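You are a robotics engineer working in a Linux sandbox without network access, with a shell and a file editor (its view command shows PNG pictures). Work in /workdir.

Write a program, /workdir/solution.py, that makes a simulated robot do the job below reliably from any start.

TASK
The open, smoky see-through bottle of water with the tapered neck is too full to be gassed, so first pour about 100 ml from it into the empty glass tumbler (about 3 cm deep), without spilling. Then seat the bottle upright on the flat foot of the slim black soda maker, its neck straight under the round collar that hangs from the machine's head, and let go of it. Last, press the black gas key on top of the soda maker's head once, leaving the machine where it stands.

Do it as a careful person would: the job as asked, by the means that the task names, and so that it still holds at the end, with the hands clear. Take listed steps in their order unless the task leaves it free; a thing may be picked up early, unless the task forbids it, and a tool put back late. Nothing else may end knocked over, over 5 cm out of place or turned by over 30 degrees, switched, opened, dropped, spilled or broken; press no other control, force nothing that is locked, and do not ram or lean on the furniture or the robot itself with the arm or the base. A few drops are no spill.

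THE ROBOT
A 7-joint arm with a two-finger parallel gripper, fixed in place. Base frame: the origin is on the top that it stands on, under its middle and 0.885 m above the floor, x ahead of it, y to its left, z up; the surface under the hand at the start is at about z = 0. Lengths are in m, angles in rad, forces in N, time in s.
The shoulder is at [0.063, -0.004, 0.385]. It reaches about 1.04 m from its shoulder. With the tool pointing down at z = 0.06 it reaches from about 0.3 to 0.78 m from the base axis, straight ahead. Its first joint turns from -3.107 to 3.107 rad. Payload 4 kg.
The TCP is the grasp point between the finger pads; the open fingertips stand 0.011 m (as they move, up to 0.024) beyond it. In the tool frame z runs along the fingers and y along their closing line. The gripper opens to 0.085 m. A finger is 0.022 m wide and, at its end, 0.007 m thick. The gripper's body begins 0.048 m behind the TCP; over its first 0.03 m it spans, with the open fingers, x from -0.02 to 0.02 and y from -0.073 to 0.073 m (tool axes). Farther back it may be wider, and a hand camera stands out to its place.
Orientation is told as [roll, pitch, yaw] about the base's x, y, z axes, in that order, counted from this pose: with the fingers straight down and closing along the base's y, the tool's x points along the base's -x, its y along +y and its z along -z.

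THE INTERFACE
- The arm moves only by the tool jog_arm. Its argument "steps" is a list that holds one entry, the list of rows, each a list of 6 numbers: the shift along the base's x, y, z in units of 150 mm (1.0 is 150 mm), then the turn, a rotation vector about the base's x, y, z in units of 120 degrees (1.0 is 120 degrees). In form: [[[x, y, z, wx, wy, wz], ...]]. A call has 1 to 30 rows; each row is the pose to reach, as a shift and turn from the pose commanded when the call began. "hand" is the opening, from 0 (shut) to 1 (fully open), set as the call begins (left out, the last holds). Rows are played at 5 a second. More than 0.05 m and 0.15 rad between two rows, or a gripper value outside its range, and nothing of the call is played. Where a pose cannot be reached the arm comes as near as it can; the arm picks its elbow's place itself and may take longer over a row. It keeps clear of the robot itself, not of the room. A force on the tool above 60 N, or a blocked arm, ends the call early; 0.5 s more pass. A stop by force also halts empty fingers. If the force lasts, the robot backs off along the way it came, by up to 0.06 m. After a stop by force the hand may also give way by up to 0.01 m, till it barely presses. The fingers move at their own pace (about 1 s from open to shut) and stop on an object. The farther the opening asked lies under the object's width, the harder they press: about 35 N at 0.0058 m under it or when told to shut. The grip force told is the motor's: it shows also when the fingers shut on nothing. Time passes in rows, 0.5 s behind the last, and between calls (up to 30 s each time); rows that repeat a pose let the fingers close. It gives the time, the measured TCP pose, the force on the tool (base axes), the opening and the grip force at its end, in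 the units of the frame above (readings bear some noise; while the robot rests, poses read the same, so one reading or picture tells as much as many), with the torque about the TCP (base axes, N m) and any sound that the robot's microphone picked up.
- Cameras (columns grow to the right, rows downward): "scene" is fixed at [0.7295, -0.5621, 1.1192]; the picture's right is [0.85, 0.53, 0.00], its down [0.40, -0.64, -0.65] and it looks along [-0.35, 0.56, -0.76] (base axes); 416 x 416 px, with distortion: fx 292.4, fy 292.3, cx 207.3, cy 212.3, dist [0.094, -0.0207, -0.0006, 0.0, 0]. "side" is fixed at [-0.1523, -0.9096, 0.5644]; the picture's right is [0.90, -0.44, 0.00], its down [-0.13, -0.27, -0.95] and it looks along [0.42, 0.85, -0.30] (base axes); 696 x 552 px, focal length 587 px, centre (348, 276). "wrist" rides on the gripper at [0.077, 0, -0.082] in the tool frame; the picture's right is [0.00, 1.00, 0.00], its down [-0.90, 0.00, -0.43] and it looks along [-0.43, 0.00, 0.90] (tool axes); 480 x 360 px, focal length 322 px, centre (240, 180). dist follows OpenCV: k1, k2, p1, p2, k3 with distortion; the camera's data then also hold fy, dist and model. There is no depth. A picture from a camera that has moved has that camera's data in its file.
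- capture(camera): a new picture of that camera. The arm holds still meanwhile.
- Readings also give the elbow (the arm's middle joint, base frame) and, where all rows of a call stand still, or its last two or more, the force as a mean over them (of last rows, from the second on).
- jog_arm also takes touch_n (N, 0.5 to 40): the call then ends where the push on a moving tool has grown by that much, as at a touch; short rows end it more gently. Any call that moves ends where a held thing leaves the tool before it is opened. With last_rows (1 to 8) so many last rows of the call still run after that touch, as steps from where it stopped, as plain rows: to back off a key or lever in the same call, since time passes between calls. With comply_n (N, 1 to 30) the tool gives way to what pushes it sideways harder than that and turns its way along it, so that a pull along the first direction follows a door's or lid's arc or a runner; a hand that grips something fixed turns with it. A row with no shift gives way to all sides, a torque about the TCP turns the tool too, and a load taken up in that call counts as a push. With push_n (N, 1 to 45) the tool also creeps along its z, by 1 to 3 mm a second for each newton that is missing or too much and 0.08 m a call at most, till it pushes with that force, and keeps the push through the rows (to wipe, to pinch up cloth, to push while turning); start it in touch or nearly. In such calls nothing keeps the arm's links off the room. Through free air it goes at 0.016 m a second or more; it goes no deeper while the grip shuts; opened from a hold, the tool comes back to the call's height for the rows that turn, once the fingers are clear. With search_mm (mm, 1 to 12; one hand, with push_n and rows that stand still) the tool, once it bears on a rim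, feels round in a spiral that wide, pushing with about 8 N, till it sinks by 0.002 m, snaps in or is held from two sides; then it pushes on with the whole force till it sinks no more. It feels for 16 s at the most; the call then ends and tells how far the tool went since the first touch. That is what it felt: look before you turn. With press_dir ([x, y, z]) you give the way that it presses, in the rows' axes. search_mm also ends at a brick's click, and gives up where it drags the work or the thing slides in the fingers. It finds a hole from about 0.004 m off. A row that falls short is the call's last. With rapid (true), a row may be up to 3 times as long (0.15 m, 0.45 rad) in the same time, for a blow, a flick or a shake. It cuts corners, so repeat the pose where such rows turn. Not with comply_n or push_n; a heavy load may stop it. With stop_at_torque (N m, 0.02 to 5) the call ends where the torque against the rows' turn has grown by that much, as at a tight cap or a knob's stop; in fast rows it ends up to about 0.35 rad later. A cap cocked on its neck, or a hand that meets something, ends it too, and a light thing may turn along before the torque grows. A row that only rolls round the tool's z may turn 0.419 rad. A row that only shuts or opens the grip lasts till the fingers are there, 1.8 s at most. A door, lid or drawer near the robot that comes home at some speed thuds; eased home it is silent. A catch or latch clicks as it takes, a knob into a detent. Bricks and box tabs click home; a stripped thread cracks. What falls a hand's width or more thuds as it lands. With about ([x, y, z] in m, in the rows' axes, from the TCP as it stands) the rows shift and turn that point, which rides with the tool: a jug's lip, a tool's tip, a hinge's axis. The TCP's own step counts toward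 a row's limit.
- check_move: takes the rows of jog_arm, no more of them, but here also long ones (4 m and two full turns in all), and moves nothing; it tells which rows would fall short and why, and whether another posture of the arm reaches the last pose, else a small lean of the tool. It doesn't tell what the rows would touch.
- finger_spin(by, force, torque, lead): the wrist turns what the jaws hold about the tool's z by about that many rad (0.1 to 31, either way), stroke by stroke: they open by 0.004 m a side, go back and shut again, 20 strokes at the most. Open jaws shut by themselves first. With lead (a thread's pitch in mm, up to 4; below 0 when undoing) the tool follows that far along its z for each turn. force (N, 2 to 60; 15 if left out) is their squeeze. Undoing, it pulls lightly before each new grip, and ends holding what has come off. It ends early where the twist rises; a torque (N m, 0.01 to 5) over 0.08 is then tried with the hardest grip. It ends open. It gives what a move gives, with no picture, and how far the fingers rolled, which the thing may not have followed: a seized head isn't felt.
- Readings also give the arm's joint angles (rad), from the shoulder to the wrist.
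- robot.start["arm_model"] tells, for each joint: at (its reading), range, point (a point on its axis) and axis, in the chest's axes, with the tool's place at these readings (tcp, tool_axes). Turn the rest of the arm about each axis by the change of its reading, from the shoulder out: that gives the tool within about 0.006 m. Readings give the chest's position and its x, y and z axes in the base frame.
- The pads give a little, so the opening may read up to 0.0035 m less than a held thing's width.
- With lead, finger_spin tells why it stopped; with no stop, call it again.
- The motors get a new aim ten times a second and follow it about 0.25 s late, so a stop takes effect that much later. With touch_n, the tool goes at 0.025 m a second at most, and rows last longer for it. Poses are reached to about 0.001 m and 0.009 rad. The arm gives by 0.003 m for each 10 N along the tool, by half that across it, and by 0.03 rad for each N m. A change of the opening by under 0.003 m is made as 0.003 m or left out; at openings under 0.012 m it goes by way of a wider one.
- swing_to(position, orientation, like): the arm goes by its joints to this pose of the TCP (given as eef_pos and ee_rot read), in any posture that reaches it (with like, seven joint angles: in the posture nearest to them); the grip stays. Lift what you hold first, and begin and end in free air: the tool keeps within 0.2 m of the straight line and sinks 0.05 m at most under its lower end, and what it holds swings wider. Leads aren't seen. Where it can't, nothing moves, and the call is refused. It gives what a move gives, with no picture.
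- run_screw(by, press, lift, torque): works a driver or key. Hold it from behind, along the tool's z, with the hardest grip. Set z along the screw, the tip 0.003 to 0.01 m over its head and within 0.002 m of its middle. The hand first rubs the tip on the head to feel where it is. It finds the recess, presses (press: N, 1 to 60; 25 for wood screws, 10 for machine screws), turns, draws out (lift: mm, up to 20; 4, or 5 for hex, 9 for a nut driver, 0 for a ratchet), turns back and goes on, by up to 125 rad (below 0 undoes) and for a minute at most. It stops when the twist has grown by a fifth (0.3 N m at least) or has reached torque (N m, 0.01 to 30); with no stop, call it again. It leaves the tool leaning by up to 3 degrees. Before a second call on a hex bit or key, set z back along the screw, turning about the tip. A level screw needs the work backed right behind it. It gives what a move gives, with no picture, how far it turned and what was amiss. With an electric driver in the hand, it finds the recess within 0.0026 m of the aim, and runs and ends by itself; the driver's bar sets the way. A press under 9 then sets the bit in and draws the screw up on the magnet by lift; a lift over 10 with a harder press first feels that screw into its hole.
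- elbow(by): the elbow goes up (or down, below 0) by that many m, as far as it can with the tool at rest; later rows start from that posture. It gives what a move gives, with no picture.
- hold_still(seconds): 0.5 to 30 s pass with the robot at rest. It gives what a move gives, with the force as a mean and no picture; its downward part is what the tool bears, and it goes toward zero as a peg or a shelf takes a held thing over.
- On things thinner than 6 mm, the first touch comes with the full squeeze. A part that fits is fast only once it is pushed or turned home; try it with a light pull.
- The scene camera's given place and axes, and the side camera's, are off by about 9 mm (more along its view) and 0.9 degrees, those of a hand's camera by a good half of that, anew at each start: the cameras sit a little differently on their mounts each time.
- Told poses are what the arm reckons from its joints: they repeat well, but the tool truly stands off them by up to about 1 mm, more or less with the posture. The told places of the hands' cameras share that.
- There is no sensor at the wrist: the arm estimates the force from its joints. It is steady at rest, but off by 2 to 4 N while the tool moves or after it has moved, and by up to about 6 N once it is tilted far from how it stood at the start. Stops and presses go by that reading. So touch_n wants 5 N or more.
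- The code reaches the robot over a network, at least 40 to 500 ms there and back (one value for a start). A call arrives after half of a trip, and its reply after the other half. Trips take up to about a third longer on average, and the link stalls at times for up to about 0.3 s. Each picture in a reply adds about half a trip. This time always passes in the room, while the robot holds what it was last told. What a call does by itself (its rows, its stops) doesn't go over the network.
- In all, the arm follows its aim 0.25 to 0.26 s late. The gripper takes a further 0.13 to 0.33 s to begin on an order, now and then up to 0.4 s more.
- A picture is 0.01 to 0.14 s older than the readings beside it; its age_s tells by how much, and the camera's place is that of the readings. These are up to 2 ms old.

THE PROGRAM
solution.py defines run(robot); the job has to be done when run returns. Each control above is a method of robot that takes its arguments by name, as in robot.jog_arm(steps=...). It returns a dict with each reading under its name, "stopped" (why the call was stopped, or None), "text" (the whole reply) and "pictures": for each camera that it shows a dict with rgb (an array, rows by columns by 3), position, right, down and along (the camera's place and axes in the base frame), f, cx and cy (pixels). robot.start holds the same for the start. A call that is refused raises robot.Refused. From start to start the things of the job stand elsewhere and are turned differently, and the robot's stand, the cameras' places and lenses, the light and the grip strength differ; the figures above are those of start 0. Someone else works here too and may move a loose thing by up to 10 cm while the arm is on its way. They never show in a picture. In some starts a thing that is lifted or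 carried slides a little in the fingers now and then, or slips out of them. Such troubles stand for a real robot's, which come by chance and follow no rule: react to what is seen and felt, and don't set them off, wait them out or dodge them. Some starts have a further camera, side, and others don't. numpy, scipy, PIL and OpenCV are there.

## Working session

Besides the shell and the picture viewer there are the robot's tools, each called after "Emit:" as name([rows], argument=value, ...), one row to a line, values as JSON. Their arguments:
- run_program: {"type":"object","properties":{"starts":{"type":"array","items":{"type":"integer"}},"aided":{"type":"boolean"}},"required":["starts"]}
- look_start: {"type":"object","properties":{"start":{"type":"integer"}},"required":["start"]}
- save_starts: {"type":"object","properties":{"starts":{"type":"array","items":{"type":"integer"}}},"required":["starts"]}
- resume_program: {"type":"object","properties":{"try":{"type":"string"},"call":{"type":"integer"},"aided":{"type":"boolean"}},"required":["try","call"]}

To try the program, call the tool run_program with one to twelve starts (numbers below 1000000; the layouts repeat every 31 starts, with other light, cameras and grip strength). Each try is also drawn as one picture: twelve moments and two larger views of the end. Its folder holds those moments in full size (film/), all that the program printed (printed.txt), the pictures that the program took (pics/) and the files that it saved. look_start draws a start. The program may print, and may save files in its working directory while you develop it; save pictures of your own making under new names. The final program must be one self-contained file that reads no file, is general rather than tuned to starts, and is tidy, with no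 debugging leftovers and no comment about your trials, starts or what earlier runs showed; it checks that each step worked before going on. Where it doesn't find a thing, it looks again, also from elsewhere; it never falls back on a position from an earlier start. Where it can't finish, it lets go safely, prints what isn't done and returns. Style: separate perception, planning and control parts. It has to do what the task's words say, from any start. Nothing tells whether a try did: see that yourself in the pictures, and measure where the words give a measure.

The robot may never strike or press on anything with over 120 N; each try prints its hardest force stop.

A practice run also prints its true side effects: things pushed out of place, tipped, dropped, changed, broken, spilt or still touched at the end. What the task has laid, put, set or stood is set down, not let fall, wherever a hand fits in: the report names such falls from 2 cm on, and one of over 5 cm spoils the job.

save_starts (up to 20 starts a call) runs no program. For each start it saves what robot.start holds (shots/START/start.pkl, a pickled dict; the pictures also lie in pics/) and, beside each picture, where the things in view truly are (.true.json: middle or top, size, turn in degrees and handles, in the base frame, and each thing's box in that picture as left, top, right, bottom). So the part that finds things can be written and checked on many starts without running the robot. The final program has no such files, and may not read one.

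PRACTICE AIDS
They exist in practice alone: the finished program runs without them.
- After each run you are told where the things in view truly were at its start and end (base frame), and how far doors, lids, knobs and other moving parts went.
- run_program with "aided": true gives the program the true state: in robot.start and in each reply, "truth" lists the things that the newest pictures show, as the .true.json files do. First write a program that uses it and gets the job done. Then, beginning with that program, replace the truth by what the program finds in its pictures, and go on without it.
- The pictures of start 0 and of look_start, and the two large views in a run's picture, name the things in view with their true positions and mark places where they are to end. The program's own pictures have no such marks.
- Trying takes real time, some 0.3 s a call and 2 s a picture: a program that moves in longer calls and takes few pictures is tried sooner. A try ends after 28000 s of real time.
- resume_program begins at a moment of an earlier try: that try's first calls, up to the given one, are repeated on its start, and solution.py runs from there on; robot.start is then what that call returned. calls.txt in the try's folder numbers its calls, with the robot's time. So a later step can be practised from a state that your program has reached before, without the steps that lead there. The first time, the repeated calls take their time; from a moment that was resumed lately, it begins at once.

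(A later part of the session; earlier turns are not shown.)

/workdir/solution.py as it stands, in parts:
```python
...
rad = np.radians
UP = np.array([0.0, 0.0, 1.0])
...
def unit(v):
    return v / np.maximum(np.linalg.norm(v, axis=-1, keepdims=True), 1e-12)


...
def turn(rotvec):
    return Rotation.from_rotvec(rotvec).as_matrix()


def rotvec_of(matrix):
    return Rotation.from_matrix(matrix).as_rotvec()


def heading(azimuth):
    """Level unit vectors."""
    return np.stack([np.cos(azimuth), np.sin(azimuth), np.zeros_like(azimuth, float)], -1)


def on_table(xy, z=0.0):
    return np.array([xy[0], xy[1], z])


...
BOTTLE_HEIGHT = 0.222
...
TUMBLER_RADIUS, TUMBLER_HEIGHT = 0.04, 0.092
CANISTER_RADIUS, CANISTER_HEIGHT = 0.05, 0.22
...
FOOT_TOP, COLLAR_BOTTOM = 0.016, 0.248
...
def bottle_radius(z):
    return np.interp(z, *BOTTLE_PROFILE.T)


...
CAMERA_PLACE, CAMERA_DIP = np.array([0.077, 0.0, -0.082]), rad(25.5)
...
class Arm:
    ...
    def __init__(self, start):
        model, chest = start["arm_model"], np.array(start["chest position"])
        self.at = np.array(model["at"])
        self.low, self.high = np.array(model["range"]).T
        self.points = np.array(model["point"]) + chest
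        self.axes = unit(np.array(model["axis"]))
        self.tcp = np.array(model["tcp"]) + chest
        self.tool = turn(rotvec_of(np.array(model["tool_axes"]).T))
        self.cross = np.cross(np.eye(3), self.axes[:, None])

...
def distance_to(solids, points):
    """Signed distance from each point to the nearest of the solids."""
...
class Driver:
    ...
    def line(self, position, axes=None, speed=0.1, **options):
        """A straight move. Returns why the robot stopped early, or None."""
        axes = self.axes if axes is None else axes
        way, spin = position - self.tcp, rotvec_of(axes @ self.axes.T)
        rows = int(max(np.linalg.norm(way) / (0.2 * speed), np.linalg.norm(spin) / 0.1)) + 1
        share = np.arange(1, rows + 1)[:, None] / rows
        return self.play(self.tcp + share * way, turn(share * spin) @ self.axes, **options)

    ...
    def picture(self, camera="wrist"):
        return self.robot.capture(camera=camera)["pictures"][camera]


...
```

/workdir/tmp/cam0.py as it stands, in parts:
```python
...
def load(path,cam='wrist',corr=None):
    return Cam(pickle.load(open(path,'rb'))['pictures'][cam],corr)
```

View /workdir/tmp/v.png

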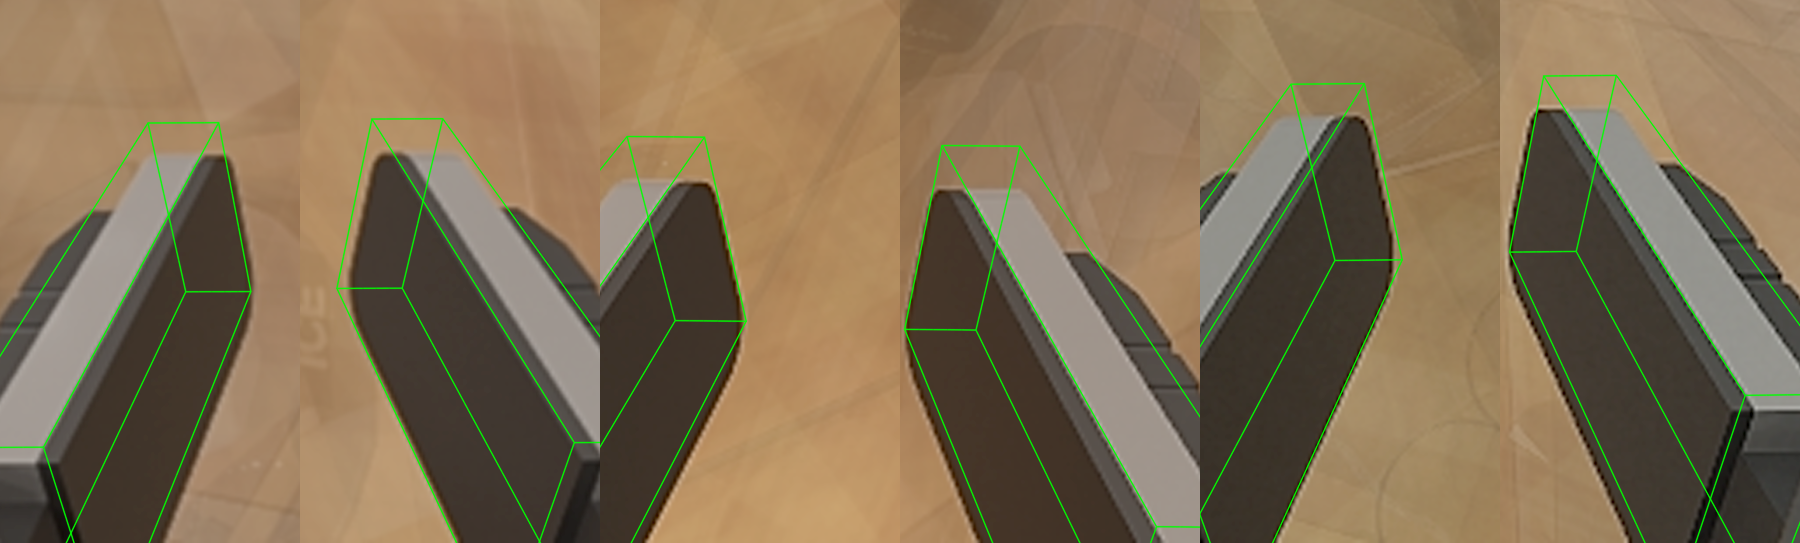

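```bash
cd /workdir && cat > src/c_see.py <<'E'
# ---------------------------------------------------------------------------
# Perception
# ---------------------------------------------------------------------------

def sample(image, uv):
    """The image's values at pixel places of any shape."""
    flat = np.clip(np.nan_to_num(uv.reshape(-1, 2)), -9, 9999).astype(np.float32)
    padded = np.vstack([flat, np.zeros((-len(flat) % 1000 or 1000, 2), np.float32)]).reshape(-1, 1000, 2)
    values = cv2.remap(image, padded, None, cv2.INTER_LINEAR, borderMode=cv2.BORDER_REPLICATE)
    return values.ravel()[:len(flat)].reshape(uv.shape[:-1])


def blur(image, sigma):
    return cv2.GaussianBlur(np.asarray(image, np.float32), (0, 0), sigma)


class View:
    """A picture with its camera; `mount` corrects the camera's told place and axes."""

    def __init__(self, picture, on_hand=True):
        self.rgb = blur(picture["rgb"], 0.6)
        self.grey = self.rgb.mean(2) + 8.0
        self.told_eye = np.array(picture["position"], float)
        self.told_axes = turn(rotvec_of(np.column_stack([picture[k] for k in ("right", "down", "along")])))
        self.focal = np.array([picture["f"], picture.get("fy", picture["f"])])
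        self.centre = np.array([picture["cx"], picture["cy"]]) - 0.5
        self.dist = picture.get("dist", np.zeros(5))
        self.clear = np.zeros(self.grey.shape, np.float32)
        self.clear[3:-3, 3:-3] = 1
        if on_hand:
            height, width = self.grey.shape
            self.clear[int(0.6 * height):, :int(0.32 * width)] = 0
            self.clear[int(0.6 * height):, int(0.68 * width):] = 0
        self.set_mount(np.zeros(6))

    def set_mount(self, mount):
        self.eye = self.told_eye + self.told_axes @ mount[:3]
        self.axes = self.told_axes @ turn(mount[3:])
        return self

    def project(self, points):
        local = (points - self.eye) @ self.axes
        xy = np.clip(local[..., :2] / np.maximum(local[..., 2:], 1e-4), -1.6, 1.6)
        if np.any(self.dist):
            square = (xy ** 2).sum(-1, keepdims=True)
            xy = xy * (1 + square * (self.dist[0] + square * self.dist[1]))
        return xy * self.focal + self.centre

    def on_plane(self, uv, z=0.0):
        """Where pixels of a camera without distortion lie on a level plane."""
        rays = np.c_[(uv - self.centre) / self.focal, np.ones(len(uv))] @ self.axes.T
        return self.eye + rays * (z - self.eye[2]) / rays[:, 2:]

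    def shows(self, points, solids=()):
        """Which points lie in the picture, behind neither the fingers nor one of the solids."""
        shown = (sample(self.clear, self.project(points)) > 0.99) & ((points - self.eye) @ self.axes[:, 2] > 0.02)
        if len(solids) and shown.any():
            share = np.linspace(0.02, 0.98, 50)[:, None, None]
            shown[shown] = (distance_to(solids, self.eye + share * (points[shown] - self.eye)) > 0.003).all(0)
        return shown


def table_grid(step, z=0.0):
    """Points of a level plane over all that the arm can reach, rows along y."""
    x, y = np.meshgrid(np.arange(-0.7, 1.25, step), np.arange(-1.15, 1.15, step))
    return np.dstack([x, y, np.full(x.shape, z)])


def match_edges(view, points, normals, reach, line=False, image=None):
    """Looks across an outline for steps from dark to light, or for a thin dark line.

    Gives the pixel found for each point, the outline's normal there and the contrast.
    """
    uv = view.project(points)
    across = unit(view.project(points + 1e-4 * normals) - uv)
    along = across[:, ::-1] * [1, -1]
    steps = np.arange(-reach - 2, reach + 2.1, 0.5)
    spots = uv[:, None] + steps[:, None] * across[:, None]
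    image = view.grey if image is None else image
    profile = sum(sample(image, spots + side * along[:, None]) for side in (-1, 0, 1)) / 3
    if line:
        response = np.minimum(profile[:, :-8], profile[:, 8:]) - profile[:, 4:-4]
        response = ndimage.gaussian_filter1d(response, 1.0, axis=1)
    else:
        response = profile[:, 6:-2] - profile[:, 2:-6]
    steps, rows = steps[4:-4], np.arange(len(uv))
    best = np.clip((response * np.exp(-0.5 * (steps / reach) ** 2)).argmax(1), 1, len(steps) - 2)
    before, peak, after = (response[rows, best + k] for k in (-1, 0, 1))
    shift = steps[best] + 0.5 * np.clip(0.5 * (before - after) / np.minimum(before - 2 * peak + after, -1e-6), -1, 1)
    contrast = np.where(peak >= 0.9 * np.maximum(before, after), peak / profile[rows, best + 4], 0.0)
    return uv + shift[:, None] * across, across, contrast


# Outlines. Each takes poses (n, 2 or 3) and the camera's place, and gives points
# (n, m, 3), their outward normals and which of them are on the outline from there.

def sight_normals(points, tangents, outward, eye):
    normals = unit(np.cross(tangents, points - eye))
    return normals * np.sign((normals * outward).sum(-1, keepdims=True))


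def circle_outline(poses, eye, radius, z, degrees):
    """Part of a level circle; 0 degrees is the side toward the camera."""
    toward = np.arctan2(eye[1] - poses[:, 1:2], eye[0] - poses[:, :1])
    outward = heading(toward + rad(degrees))
    points = np.c_[poses[:, :2], np.full(len(poses), z)][:, None] + radius * outward
    return points, sight_normals(points, np.cross(UP, outward), outward, eye), np.ones(outward.shape[:2], bool)


def side_outline(poses, eye, z, radius, slope):
    """The two flanks of an upright round thing."""
    z, radius, slope = (np.tile(v, 2) for v in np.broadcast_arrays(z, radius, slope))
    dx, dy = eye[0] - poses[:, :1], eye[1] - poses[:, 1:2]
    cosine = (radius + slope * (eye[2] - z)) / np.hypot(dx, dy)
    outward = heading(np.arctan2(dy, dx) + np.repeat([1, -1], len(z) // 2) * np.arccos(np.clip(cosine, -1, 1)))
    points = np.c_[poses[:, :2], np.zeros(len(poses))][:, None] + radius[:, None] * outward + z[:, None] * UP
    return points, unit(outward - slope[:, None] * UP), np.abs(cosine) < 0.9


def box_outline(poses, eye, x, y, z, rounding, sides, count=10):
    """The level edges of a rounded box that bound it in the picture, on its "front", "left" or "right"."""
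    points, tangents, outward = [], [], []
    share = np.linspace(0.08, 0.92, count)
    local_eye = (eye - on_table(poses[0])) @ turn(poses[0, 2] * UP)
    for side in sides:
        axis, sign = {"front": (0, -1), "right": (1, -1), "left": (1, 1)}[side]
        face, span = (x, y)[axis][(sign + 1) // 2], (y, x)[axis]
        edge = np.empty((count, 3))
        edge[:, axis], edge[:, 1 - axis] = face - sign * rounding, span[0] + share * np.ptp(span)
        edge[:, 2] = z[0] + rounding if sign * (local_eye[axis] - face) > 0 else z[1] - rounding
        points.append(edge)
        tangents.append(np.tile(np.eye(3)[1 - axis], (count, 1)))
        outward.append(np.tile(sign * np.eye(3)[axis], (count, 1)))
    spin = turn(poses[:, 2:] * UP).transpose(0, 2, 1)
    points = np.vstack(points) @ spin + np.c_[poses[:, :2], np.zeros(len(poses))][:, None]
    normals = sight_normals(points, np.vstack(tangents) @ spin, np.vstack(outward) @ spin, eye)
    return points + rounding * normals, normals, np.ones(points.shape[:2], bool)


def joined(*outlines):
    return tuple(np.concatenate(parts, 1) for parts in zip(*outlines))


def bottle_outline(poses, eye):
    z = np.r_[np.linspace(0.01, 0.12, 9), np.linspace(0.138, 0.18, 5), np.linspace(0.195, 0.217, 4)]
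    slope = (bottle_radius(z + 0.001) - bottle_radius(z - 0.001)) / 0.002
    return joined(side_outline(poses, eye, z, bottle_radius(z), slope),
                  circle_outline(poses, eye, bottle_radius(0.0), 0.0, np.linspace(-60, 60, 7)),
                  circle_outline(poses, eye, bottle_radius(1.0), BOTTLE_HEIGHT, np.linspace(125, 235, 5)))


def tumbler_outline(poses, eye):
    return circle_outline(poses, eye, TUMBLER_RADIUS - 0.001, TUMBLER_HEIGHT, np.arange(0, 360, 10))


def canister_outline(poses, eye):
    return joined(side_outline(poses, eye, np.linspace(0.01, 0.19, 10), CANISTER_RADIUS - 0.002, 0.0),
                  circle_outline(poses, eye, CANISTER_RADIUS - 0.002, 0.0, np.linspace(-60, 60, 9)),
                  circle_outline(poses, eye, CANISTER_RADIUS, CANISTER_HEIGHT, np.linspace(120, 240, 9)))


def soda_maker_outline(poses, eye):
    return joined(box_outline(poses, eye, (-0.06, 0.04), (-0.0475, 0.0475), (0.0, FOOT_TOP), 0.005,
                              ("front", "left", "right"), 14),
                  box_outline(poses, eye, (-0.025, 0.07), (-0.03, 0.03), (0.29, 0.335), 0.008, ("left", "right")))


def outline_scores(views, outline, poses, width, solids=()):
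    """How much darker than its surroundings the thing would be at each of the poses, from 0 to 1."""
    total, count = np.zeros(len(poses)), np.zeros(len(poses))
    for view in views:
        light = np.log(blur(view.grey, 1.0))
        for part in np.array_split(np.arange(len(poses)), len(poses) // 4000 + 1):
            points, normals, used = outline(poses[part], view.eye)
            used &= view.shows(points, solids)
            step = (sample(light, view.project(points + width * normals))
                    - sample(light, view.project(points - width * normals)))
            total[part] += (np.clip(step / 0.5, -1, 1) * used).sum(1)
            count[part] += used.sum(1)
    return total / (count + 0.4 * points.shape[1])


def fit_outline(views, outline, pose, solids=(), line=False, reaches=(10, 5, 3, 2)):
    """Refines a pose on the edges in the views. Also gives the share of the outline that was found."""
    start, spread = np.array(pose, float), np.array([0.02, 0.02, 0.1])[:len(pose)]
    pose = start

    def misses(guess):
        gaps = [((view.project(outline(guess[None], view.eye)[0][0, used]) - found) * across).sum(1)
                for view, used, found, across in matches]
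        return np.concatenate(gaps + [0.3 * (guess - start) / spread])

    for reach in reaches:
        matches, expected = [], 0
        for view in views:
            points, normals, used = (part[0] for part in outline(pose[None], view.eye))
            used = np.flatnonzero(used & view.shows(points, solids))
            if len(used):
                found, across, contrast = match_edges(view, points[used], normals[used], reach, line)
                good = contrast > 0.05
                matches.append((view, used[good], found[good], across[good]))
                expected += len(used)
        fit = least_squares(misses, pose, loss="cauchy", f_scale=max(0.5, reach / 5), x_scale=spread)
        pose = fit.x
    return pose, (np.abs(fit.fun[:-len(pose)]) < 1.2).sum() / max(expected, 15)


# The hand camera's mount.

FINGER_EDGES = [((-0.006, 0.0427, 0.0105), (0.004, 0.0427, 0.0105), (0, -1, 0)),
                ((-0.011, 0.0427, -0.018), (-0.011, 0.0427, 0.002), (0, -1, 0)),
                ((0.0095, 0.0435, 0.0075), (0.0095, 0.0475, 0.0075), (1, 0, 1))]


def finger_view(pictures):
    """The mean of the pictures, in which only the open fingers stay sharp, as a view in the tool's frame."""
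    axes = turn([0.0, -CAMERA_DIP, 0.0]) @ turn([0.0, 0.0, np.pi / 2])
    view = View(dict(pictures[0], rgb=np.mean([picture["rgb"] for picture in pictures], 0),
                     position=CAMERA_PLACE, right=axes[:, 0], down=axes[:, 1], along=axes[:, 2]))
    view.grey = np.maximum(view.rgb[..., 0] - view.rgb[..., 2], 0) + 20
    points, normals = [], []
    for mirror in ([1, 1, 1], [1, -1, 1]):
        for a, b, outward in np.array(FINGER_EDGES) * mirror:
            points.append(np.linspace(a, b, 6))
            normals.append(sight_normals(points[-1], b - a, outward, view.eye))
    return view, np.vstack(points), np.vstack(normals)


def table_picture(view, grid):
    """The table's grain as seen from straight above, and where the view shows it."""
    uv = view.project(grid)
    wooden = (view.rgb[..., 0] - view.rgb[..., 2] > 0.4 * view.grey) & (view.grey > 60)
    shown = view.shows(grid) & (sample(np.float32(wooden), uv) > 0.5) & (np.linalg.norm(grid - view.eye, axis=2) < 1)
    light = sample(np.log(view.grey), uv)
    grain = np.clip(128 + 600 * (blur(light, 0.8) - blur(light, 6)), 0, 255)
    return np.uint8(grain), cv2.erode(np.uint8(shown), np.ones((15, 15)))


def table_tracks(views, gate, levels, step=0.002):
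    """Pixels that show the same spot of the table in two views."""
    grid = table_grid(step)
    pictures, tracks = [table_picture(view, grid) for view in views], []
    flow = dict(winSize=(21, 21), maxLevel=levels)
    for (one, (a, shown_a)), (other, (b, shown_b)) in itertools.combinations(zip(views, pictures), 2):
        both = shown_a & shown_b
        spots = cv2.goodFeaturesToTrack(a, 40, 0.08, 10, mask=both, blockSize=9) if both.sum() > 500 else None
        if spots is None:
            continue
        there, found, _ = cv2.calcOpticalFlowPyrLK(a, b, spots, None, **flow)
        back, found_back, _ = cv2.calcOpticalFlowPyrLK(b, a, there, None, **flow)
        good = ((found & found_back > 0) & (np.linalg.norm(back - spots, axis=2) < 0.3)
                & (np.linalg.norm(there - spots, axis=2) < gate))[:, 0]
        if good.sum() > 3:
            places = [grid[0, 0] + step * np.c_[uv[good, 0], np.zeros(good.sum())] for uv in (spots, there)]
            tracks.append((one, one.project(places[0]), other, other.project(places[1])))
    return tracks


def calibrate_mount(pictures, mount=None):
    """How the hand's camera truly sits, from the table's grain and the open fingers' edges."""
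    views = [View(picture) for picture in pictures]
    fingers, points, normals = finger_view(pictures)
    spread = np.repeat([0.005, 0.008], 3)

    def misses(guess):
        for view in views + [fingers]:
            view.set_mount(guess)
        gaps = [(one.on_plane(a) - other.on_plane(b))[:, :2].ravel() / 0.0008 for one, a, other, b in tracks]
        edges = ((fingers.project(points) - found) * across).sum(1) * (contrast > 0.15) / (0.25 * reach)
        return np.concatenate(gaps + [edges, guess / spread])

    stages = [(14, 2, 40), (4, 1, 10), (2, 0, 3)] if mount is None else [(3, 0, 5), (2, 0, 3)]
    mount = np.zeros(6) if mount is None else mount
    for gate, levels, reach in stages:
        for view in views + [fingers]:
            view.set_mount(mount)
        tracks = table_tracks(views, gate, levels)
        found, across, contrast = match_edges(fingers, points, normals, reach)
        for loss in ("soft_l1", "cauchy"):
            mount = least_squares(misses, mount, loss=loss, x_scale=spread).x
    return mount


E
cat > build.py <<'E'
import sys,glob
parts=sorted(glob.glob('/workdir/src/*.py'))
def source(extra=()):
    return ''.join(open(p).read() for p in list(parts)+list(extra))
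if __name__=='__main__':
    open('/workdir/solution.py','w').write(source(sys.argv[1:]).rstrip()+'\n')
E
cat > tmp/dev.py <<'E'
import sys,pickle,time,glob,json; sys.path.insert(0,'/workdir')
import build
exec(compile(build.source(),'/workdir/tmp/_all.py','exec')); open('/workdir/tmp/_all.py','w').write(build.source())
np.set_printoptions(precision=4,suppress=True,linewidth=200)
def up(v,k,g=0.7):
    im=cv2.resize(v.rgb[:,:,::-1],None,fx=k,fy=k,interpolation=cv2.INTER_CUBIC); return (255*(np.clip(im,0,255)/255.)**g).astype(np.uint8)
def dots(im,v,X,k,col=(0,255,0),r=1):
    for u in (v.project(np.asarray(X).reshape(-1,3))+0.5)*k-0.5: cv2.circle(im,tuple(int(round(a*16)) for a in u),16*r,col,-1,cv2.LINE_AA,4)
def truth_of(T):
    st=T['soda maker stand']; pose=np.array([*st['top'][:2],rad(st['yaw']+90)])
    return pose,np.array(T['soda bottle']['centre'][:2]),np.array(T['tumbler']['centre'][:2])
E
cat > tmp/t1.py <<'E'
exec(open('/workdir/tmp/dev.py').read())
E_=[]
for s in (0,2,3,5,6,8,11,14):
    st,T,log=pickle.load(open(f'runs/005_start{s}/data.pkl','rb')); pics=[l[1] for l in log]
    t=time.time(); m6=calibrate_mount(pics[:6]); t1=time.time()-t; m=calibrate_mount(pics,m6); np.save(f'tmp/m{s}.npy',m); np.save(f'tmp/m6_{s}.npy',m6)
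    old=np.load(f'tmp/corr{s}.npy')
    f,P,N=finger_view(pics); f.set_mount(old); found,ac,con=match_edges(f,P,N,8); e=((found-f.project(P))*ac).sum(1).reshape(6,6).mean(1); E_.append(e)
    print(s,'%.1fs'%t1,m*1000,'m6-m',(m6-m)*1000,'old-m',(old-m)*1000)
print(np.array(E_)); print(np.mean(E_,0))
E
python3 tmp/t1.py
```

```text
0 2.7s [-3.6319 -0.6882  1.0191  2.32   -0.2655  4.6761] m6-m [ 0.0623  0.0319 -0.3064  1.1072 -1.1168 -2.3973] old-m [ 0.9548 -0.2465  0.334   0.0204 -1.4977 -0.1379]
2 2.5s [ 1.6008 -1.0505  5.6337  3.7119 12.2257  6.6507] m6-m [ 0.096  -0.008  -0.2443  1.0134 -0.7122 -2.3281] old-m [-0.5434  1.5259  0.8995  2.1261  0.935   0.1767]
3 2.6s [-3.8595  1.0643 -4.3353 10.658  -1.313   6.1874] m6-m [ 0.0572 -0.1023 -0.4829  0.492  -0.5938 -1.69  ] old-m [-0.1821 -0.9857  0.9088 -1.733  -0.7571 -1.54  ]
5 2.4s [ 4.1308 -0.6033 10.4559 10.1932 -4.1492 -8.2227] m6-m [-0.0416 -0.1107 -0.6598  1.1571  0.7415 -0.5484] old-m [-0.1494  0.4854  0.6685  0.7313  0.9233  0.0699]
6 2.5s [-3.3266  5.7715 -1.9424  6.5749 -4.1903 -5.0536] m6-m [-0.1297 -0.0212 -1.3178  2.2623  0.433   0.9623] old-m [-0.484   0.7961  1.1248  1.0501  1.428   0.022 ]
8 2.5s [ 0.4796 -0.9532  2.5712 -1.5434 -4.3114  8.6855] m6-m [-0.3501 -0.0818 -0.2654  0.0678  3.1997  2.855 ] old-m [-1.1619 -0.3303  0.3848 -0.7544  2.2916  0.1449]
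11 2.6s [ 0.7268  3.2567  4.0215 -3.1447  6.4808  7.9752] m6-m [ 0.0761  0.0441 -0.7685  1.7235  0.3328 -0.98  ] old-m [-0.2984 -0.3166  0.7254 -0.8687 -0.4836 -0.3402]
14 2.6s [ 1.1155 -4.6316  6.4076  2.9433 -5.8282 -1.6541] m6-m [ 0.0329 -0.532  -1.8301  0.2634  0.9833  0.1931] old-m [-1.6528 -0.3438  0.2238 -1.036   2.1096 -0.8505]
[[-1.5288 -0.3698  0.962   2.7286  3.759   1.3316]
 [ 1.6796  5.9443 -3.5315 -0.8496  3.6575 -3.1997]
 [ 2.1816  1.8441  2.8365  0.3924  0.057   2.9293]
 [ 1.613   4.3699 -0.8025  1.1601  3.9902 -0.9489]
 [ 1.6884  3.779  -1.0804 -0.0168  2.2787 -1.5951]
 [ 2.9157  4.1296  1.4068 -1.8292 -0.2598  0.9067]
 [ 2.7364  3.8433  1.2823  0.0428  0.9926  1.126 ]
 [ 6.3258  4.5545  0.7163 -3.5726  0.1733  0.4989]]
[ 2.2015  3.5119  0.2237 -0.243   1.8311  0.1311]
```

```bash
cd /workdir; ls; ls src tmp runs; cat build.py; cat tmp/dev.py
```

```text
build.py
pics
runs
shots
solution.py
src
start0
tmp
runs:
002_start0
003_start0
004_start9
005_start0
005_start11
005_start14
005_start2
005_start3
005_start5
005_start6
005_start8

src:
a_head.py
b_shapes.py
c_see.py
d_plan.py
e_motion.py

tmp:
__pycache__
_all.py
ba0.py
ba1.py
cal1.py
cam0.py
collect.py
corr0.npy
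corr11.npy
corr14.npy
corr2.npy
corr3.npy
corr5.npy
corr6.npy
corr8.npy
corr9.npy
ctl.py
d1.py
d2.py
d3.py
d4.py
d5.py
d6.py
dev.py
draw0.py
kin0.py
lib0.py
m0.npy
m11.npy
m14.npy
m2.npy
m3.npy
m5.npy
m6.npy
m6_0.npy
m6_11.npy
m6_14.npy
m6_2.npy
m6_3.npy
m6_5.npy
m6_6.npy
m6_8.npy
m8.npy
ov.py
ov2.py
sc0.png
sc12.png
sc18.png
sc6.png
t1.py
v.png
import sys,glob
parts=sorted(glob.glob('/workdir/src/*.py'))
def source(extra=()):
    return ''.join(open(p).read() for p in list(parts)+list(extra))
if __name__=='__main__':
    open('/workdir/solution.py','w').write(source(sys.argv[1:]).rstrip()+'\n')
import sys,pickle,time,glob,json; sys.path.insert(0,'/workdir')
import build
exec(compile(build.source(),'/workdir/tmp/_all.py','exec')); open('/workdir/tmp/_all.py','w').write(build.source())
np.set_printoptions(precision=4,suppress=True,linewidth=200)
def up(v,k,g=0.7):
    im=cv2.resize(v.rgb[:,:,::-1],None,fx=k,fy=k,interpolation=cv2.INTER_CUBIC); return (255*(np.clip(im,0,255)/255.)**g).astype(np.uint8)
def dots(im,v,X,k,col=(0,255,0),r=1):
    for u in (v.project(np.asarray(X).reshape(-1,3))+0.5)*k-0.5: cv2.circle(im,tuple(int(round(a*16)) for a in u),16*r,col,-1,cv2.LINE_AA,4)
def truth_of(T):
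    st=T['soda maker stand']; pose=np.array([*st['top'][:2],rad(st['yaw']+90)])
    return pose,np.array(T['soda bottle']['centre'][:2]),np.array(T['tumbler']['centre'][:2])
```

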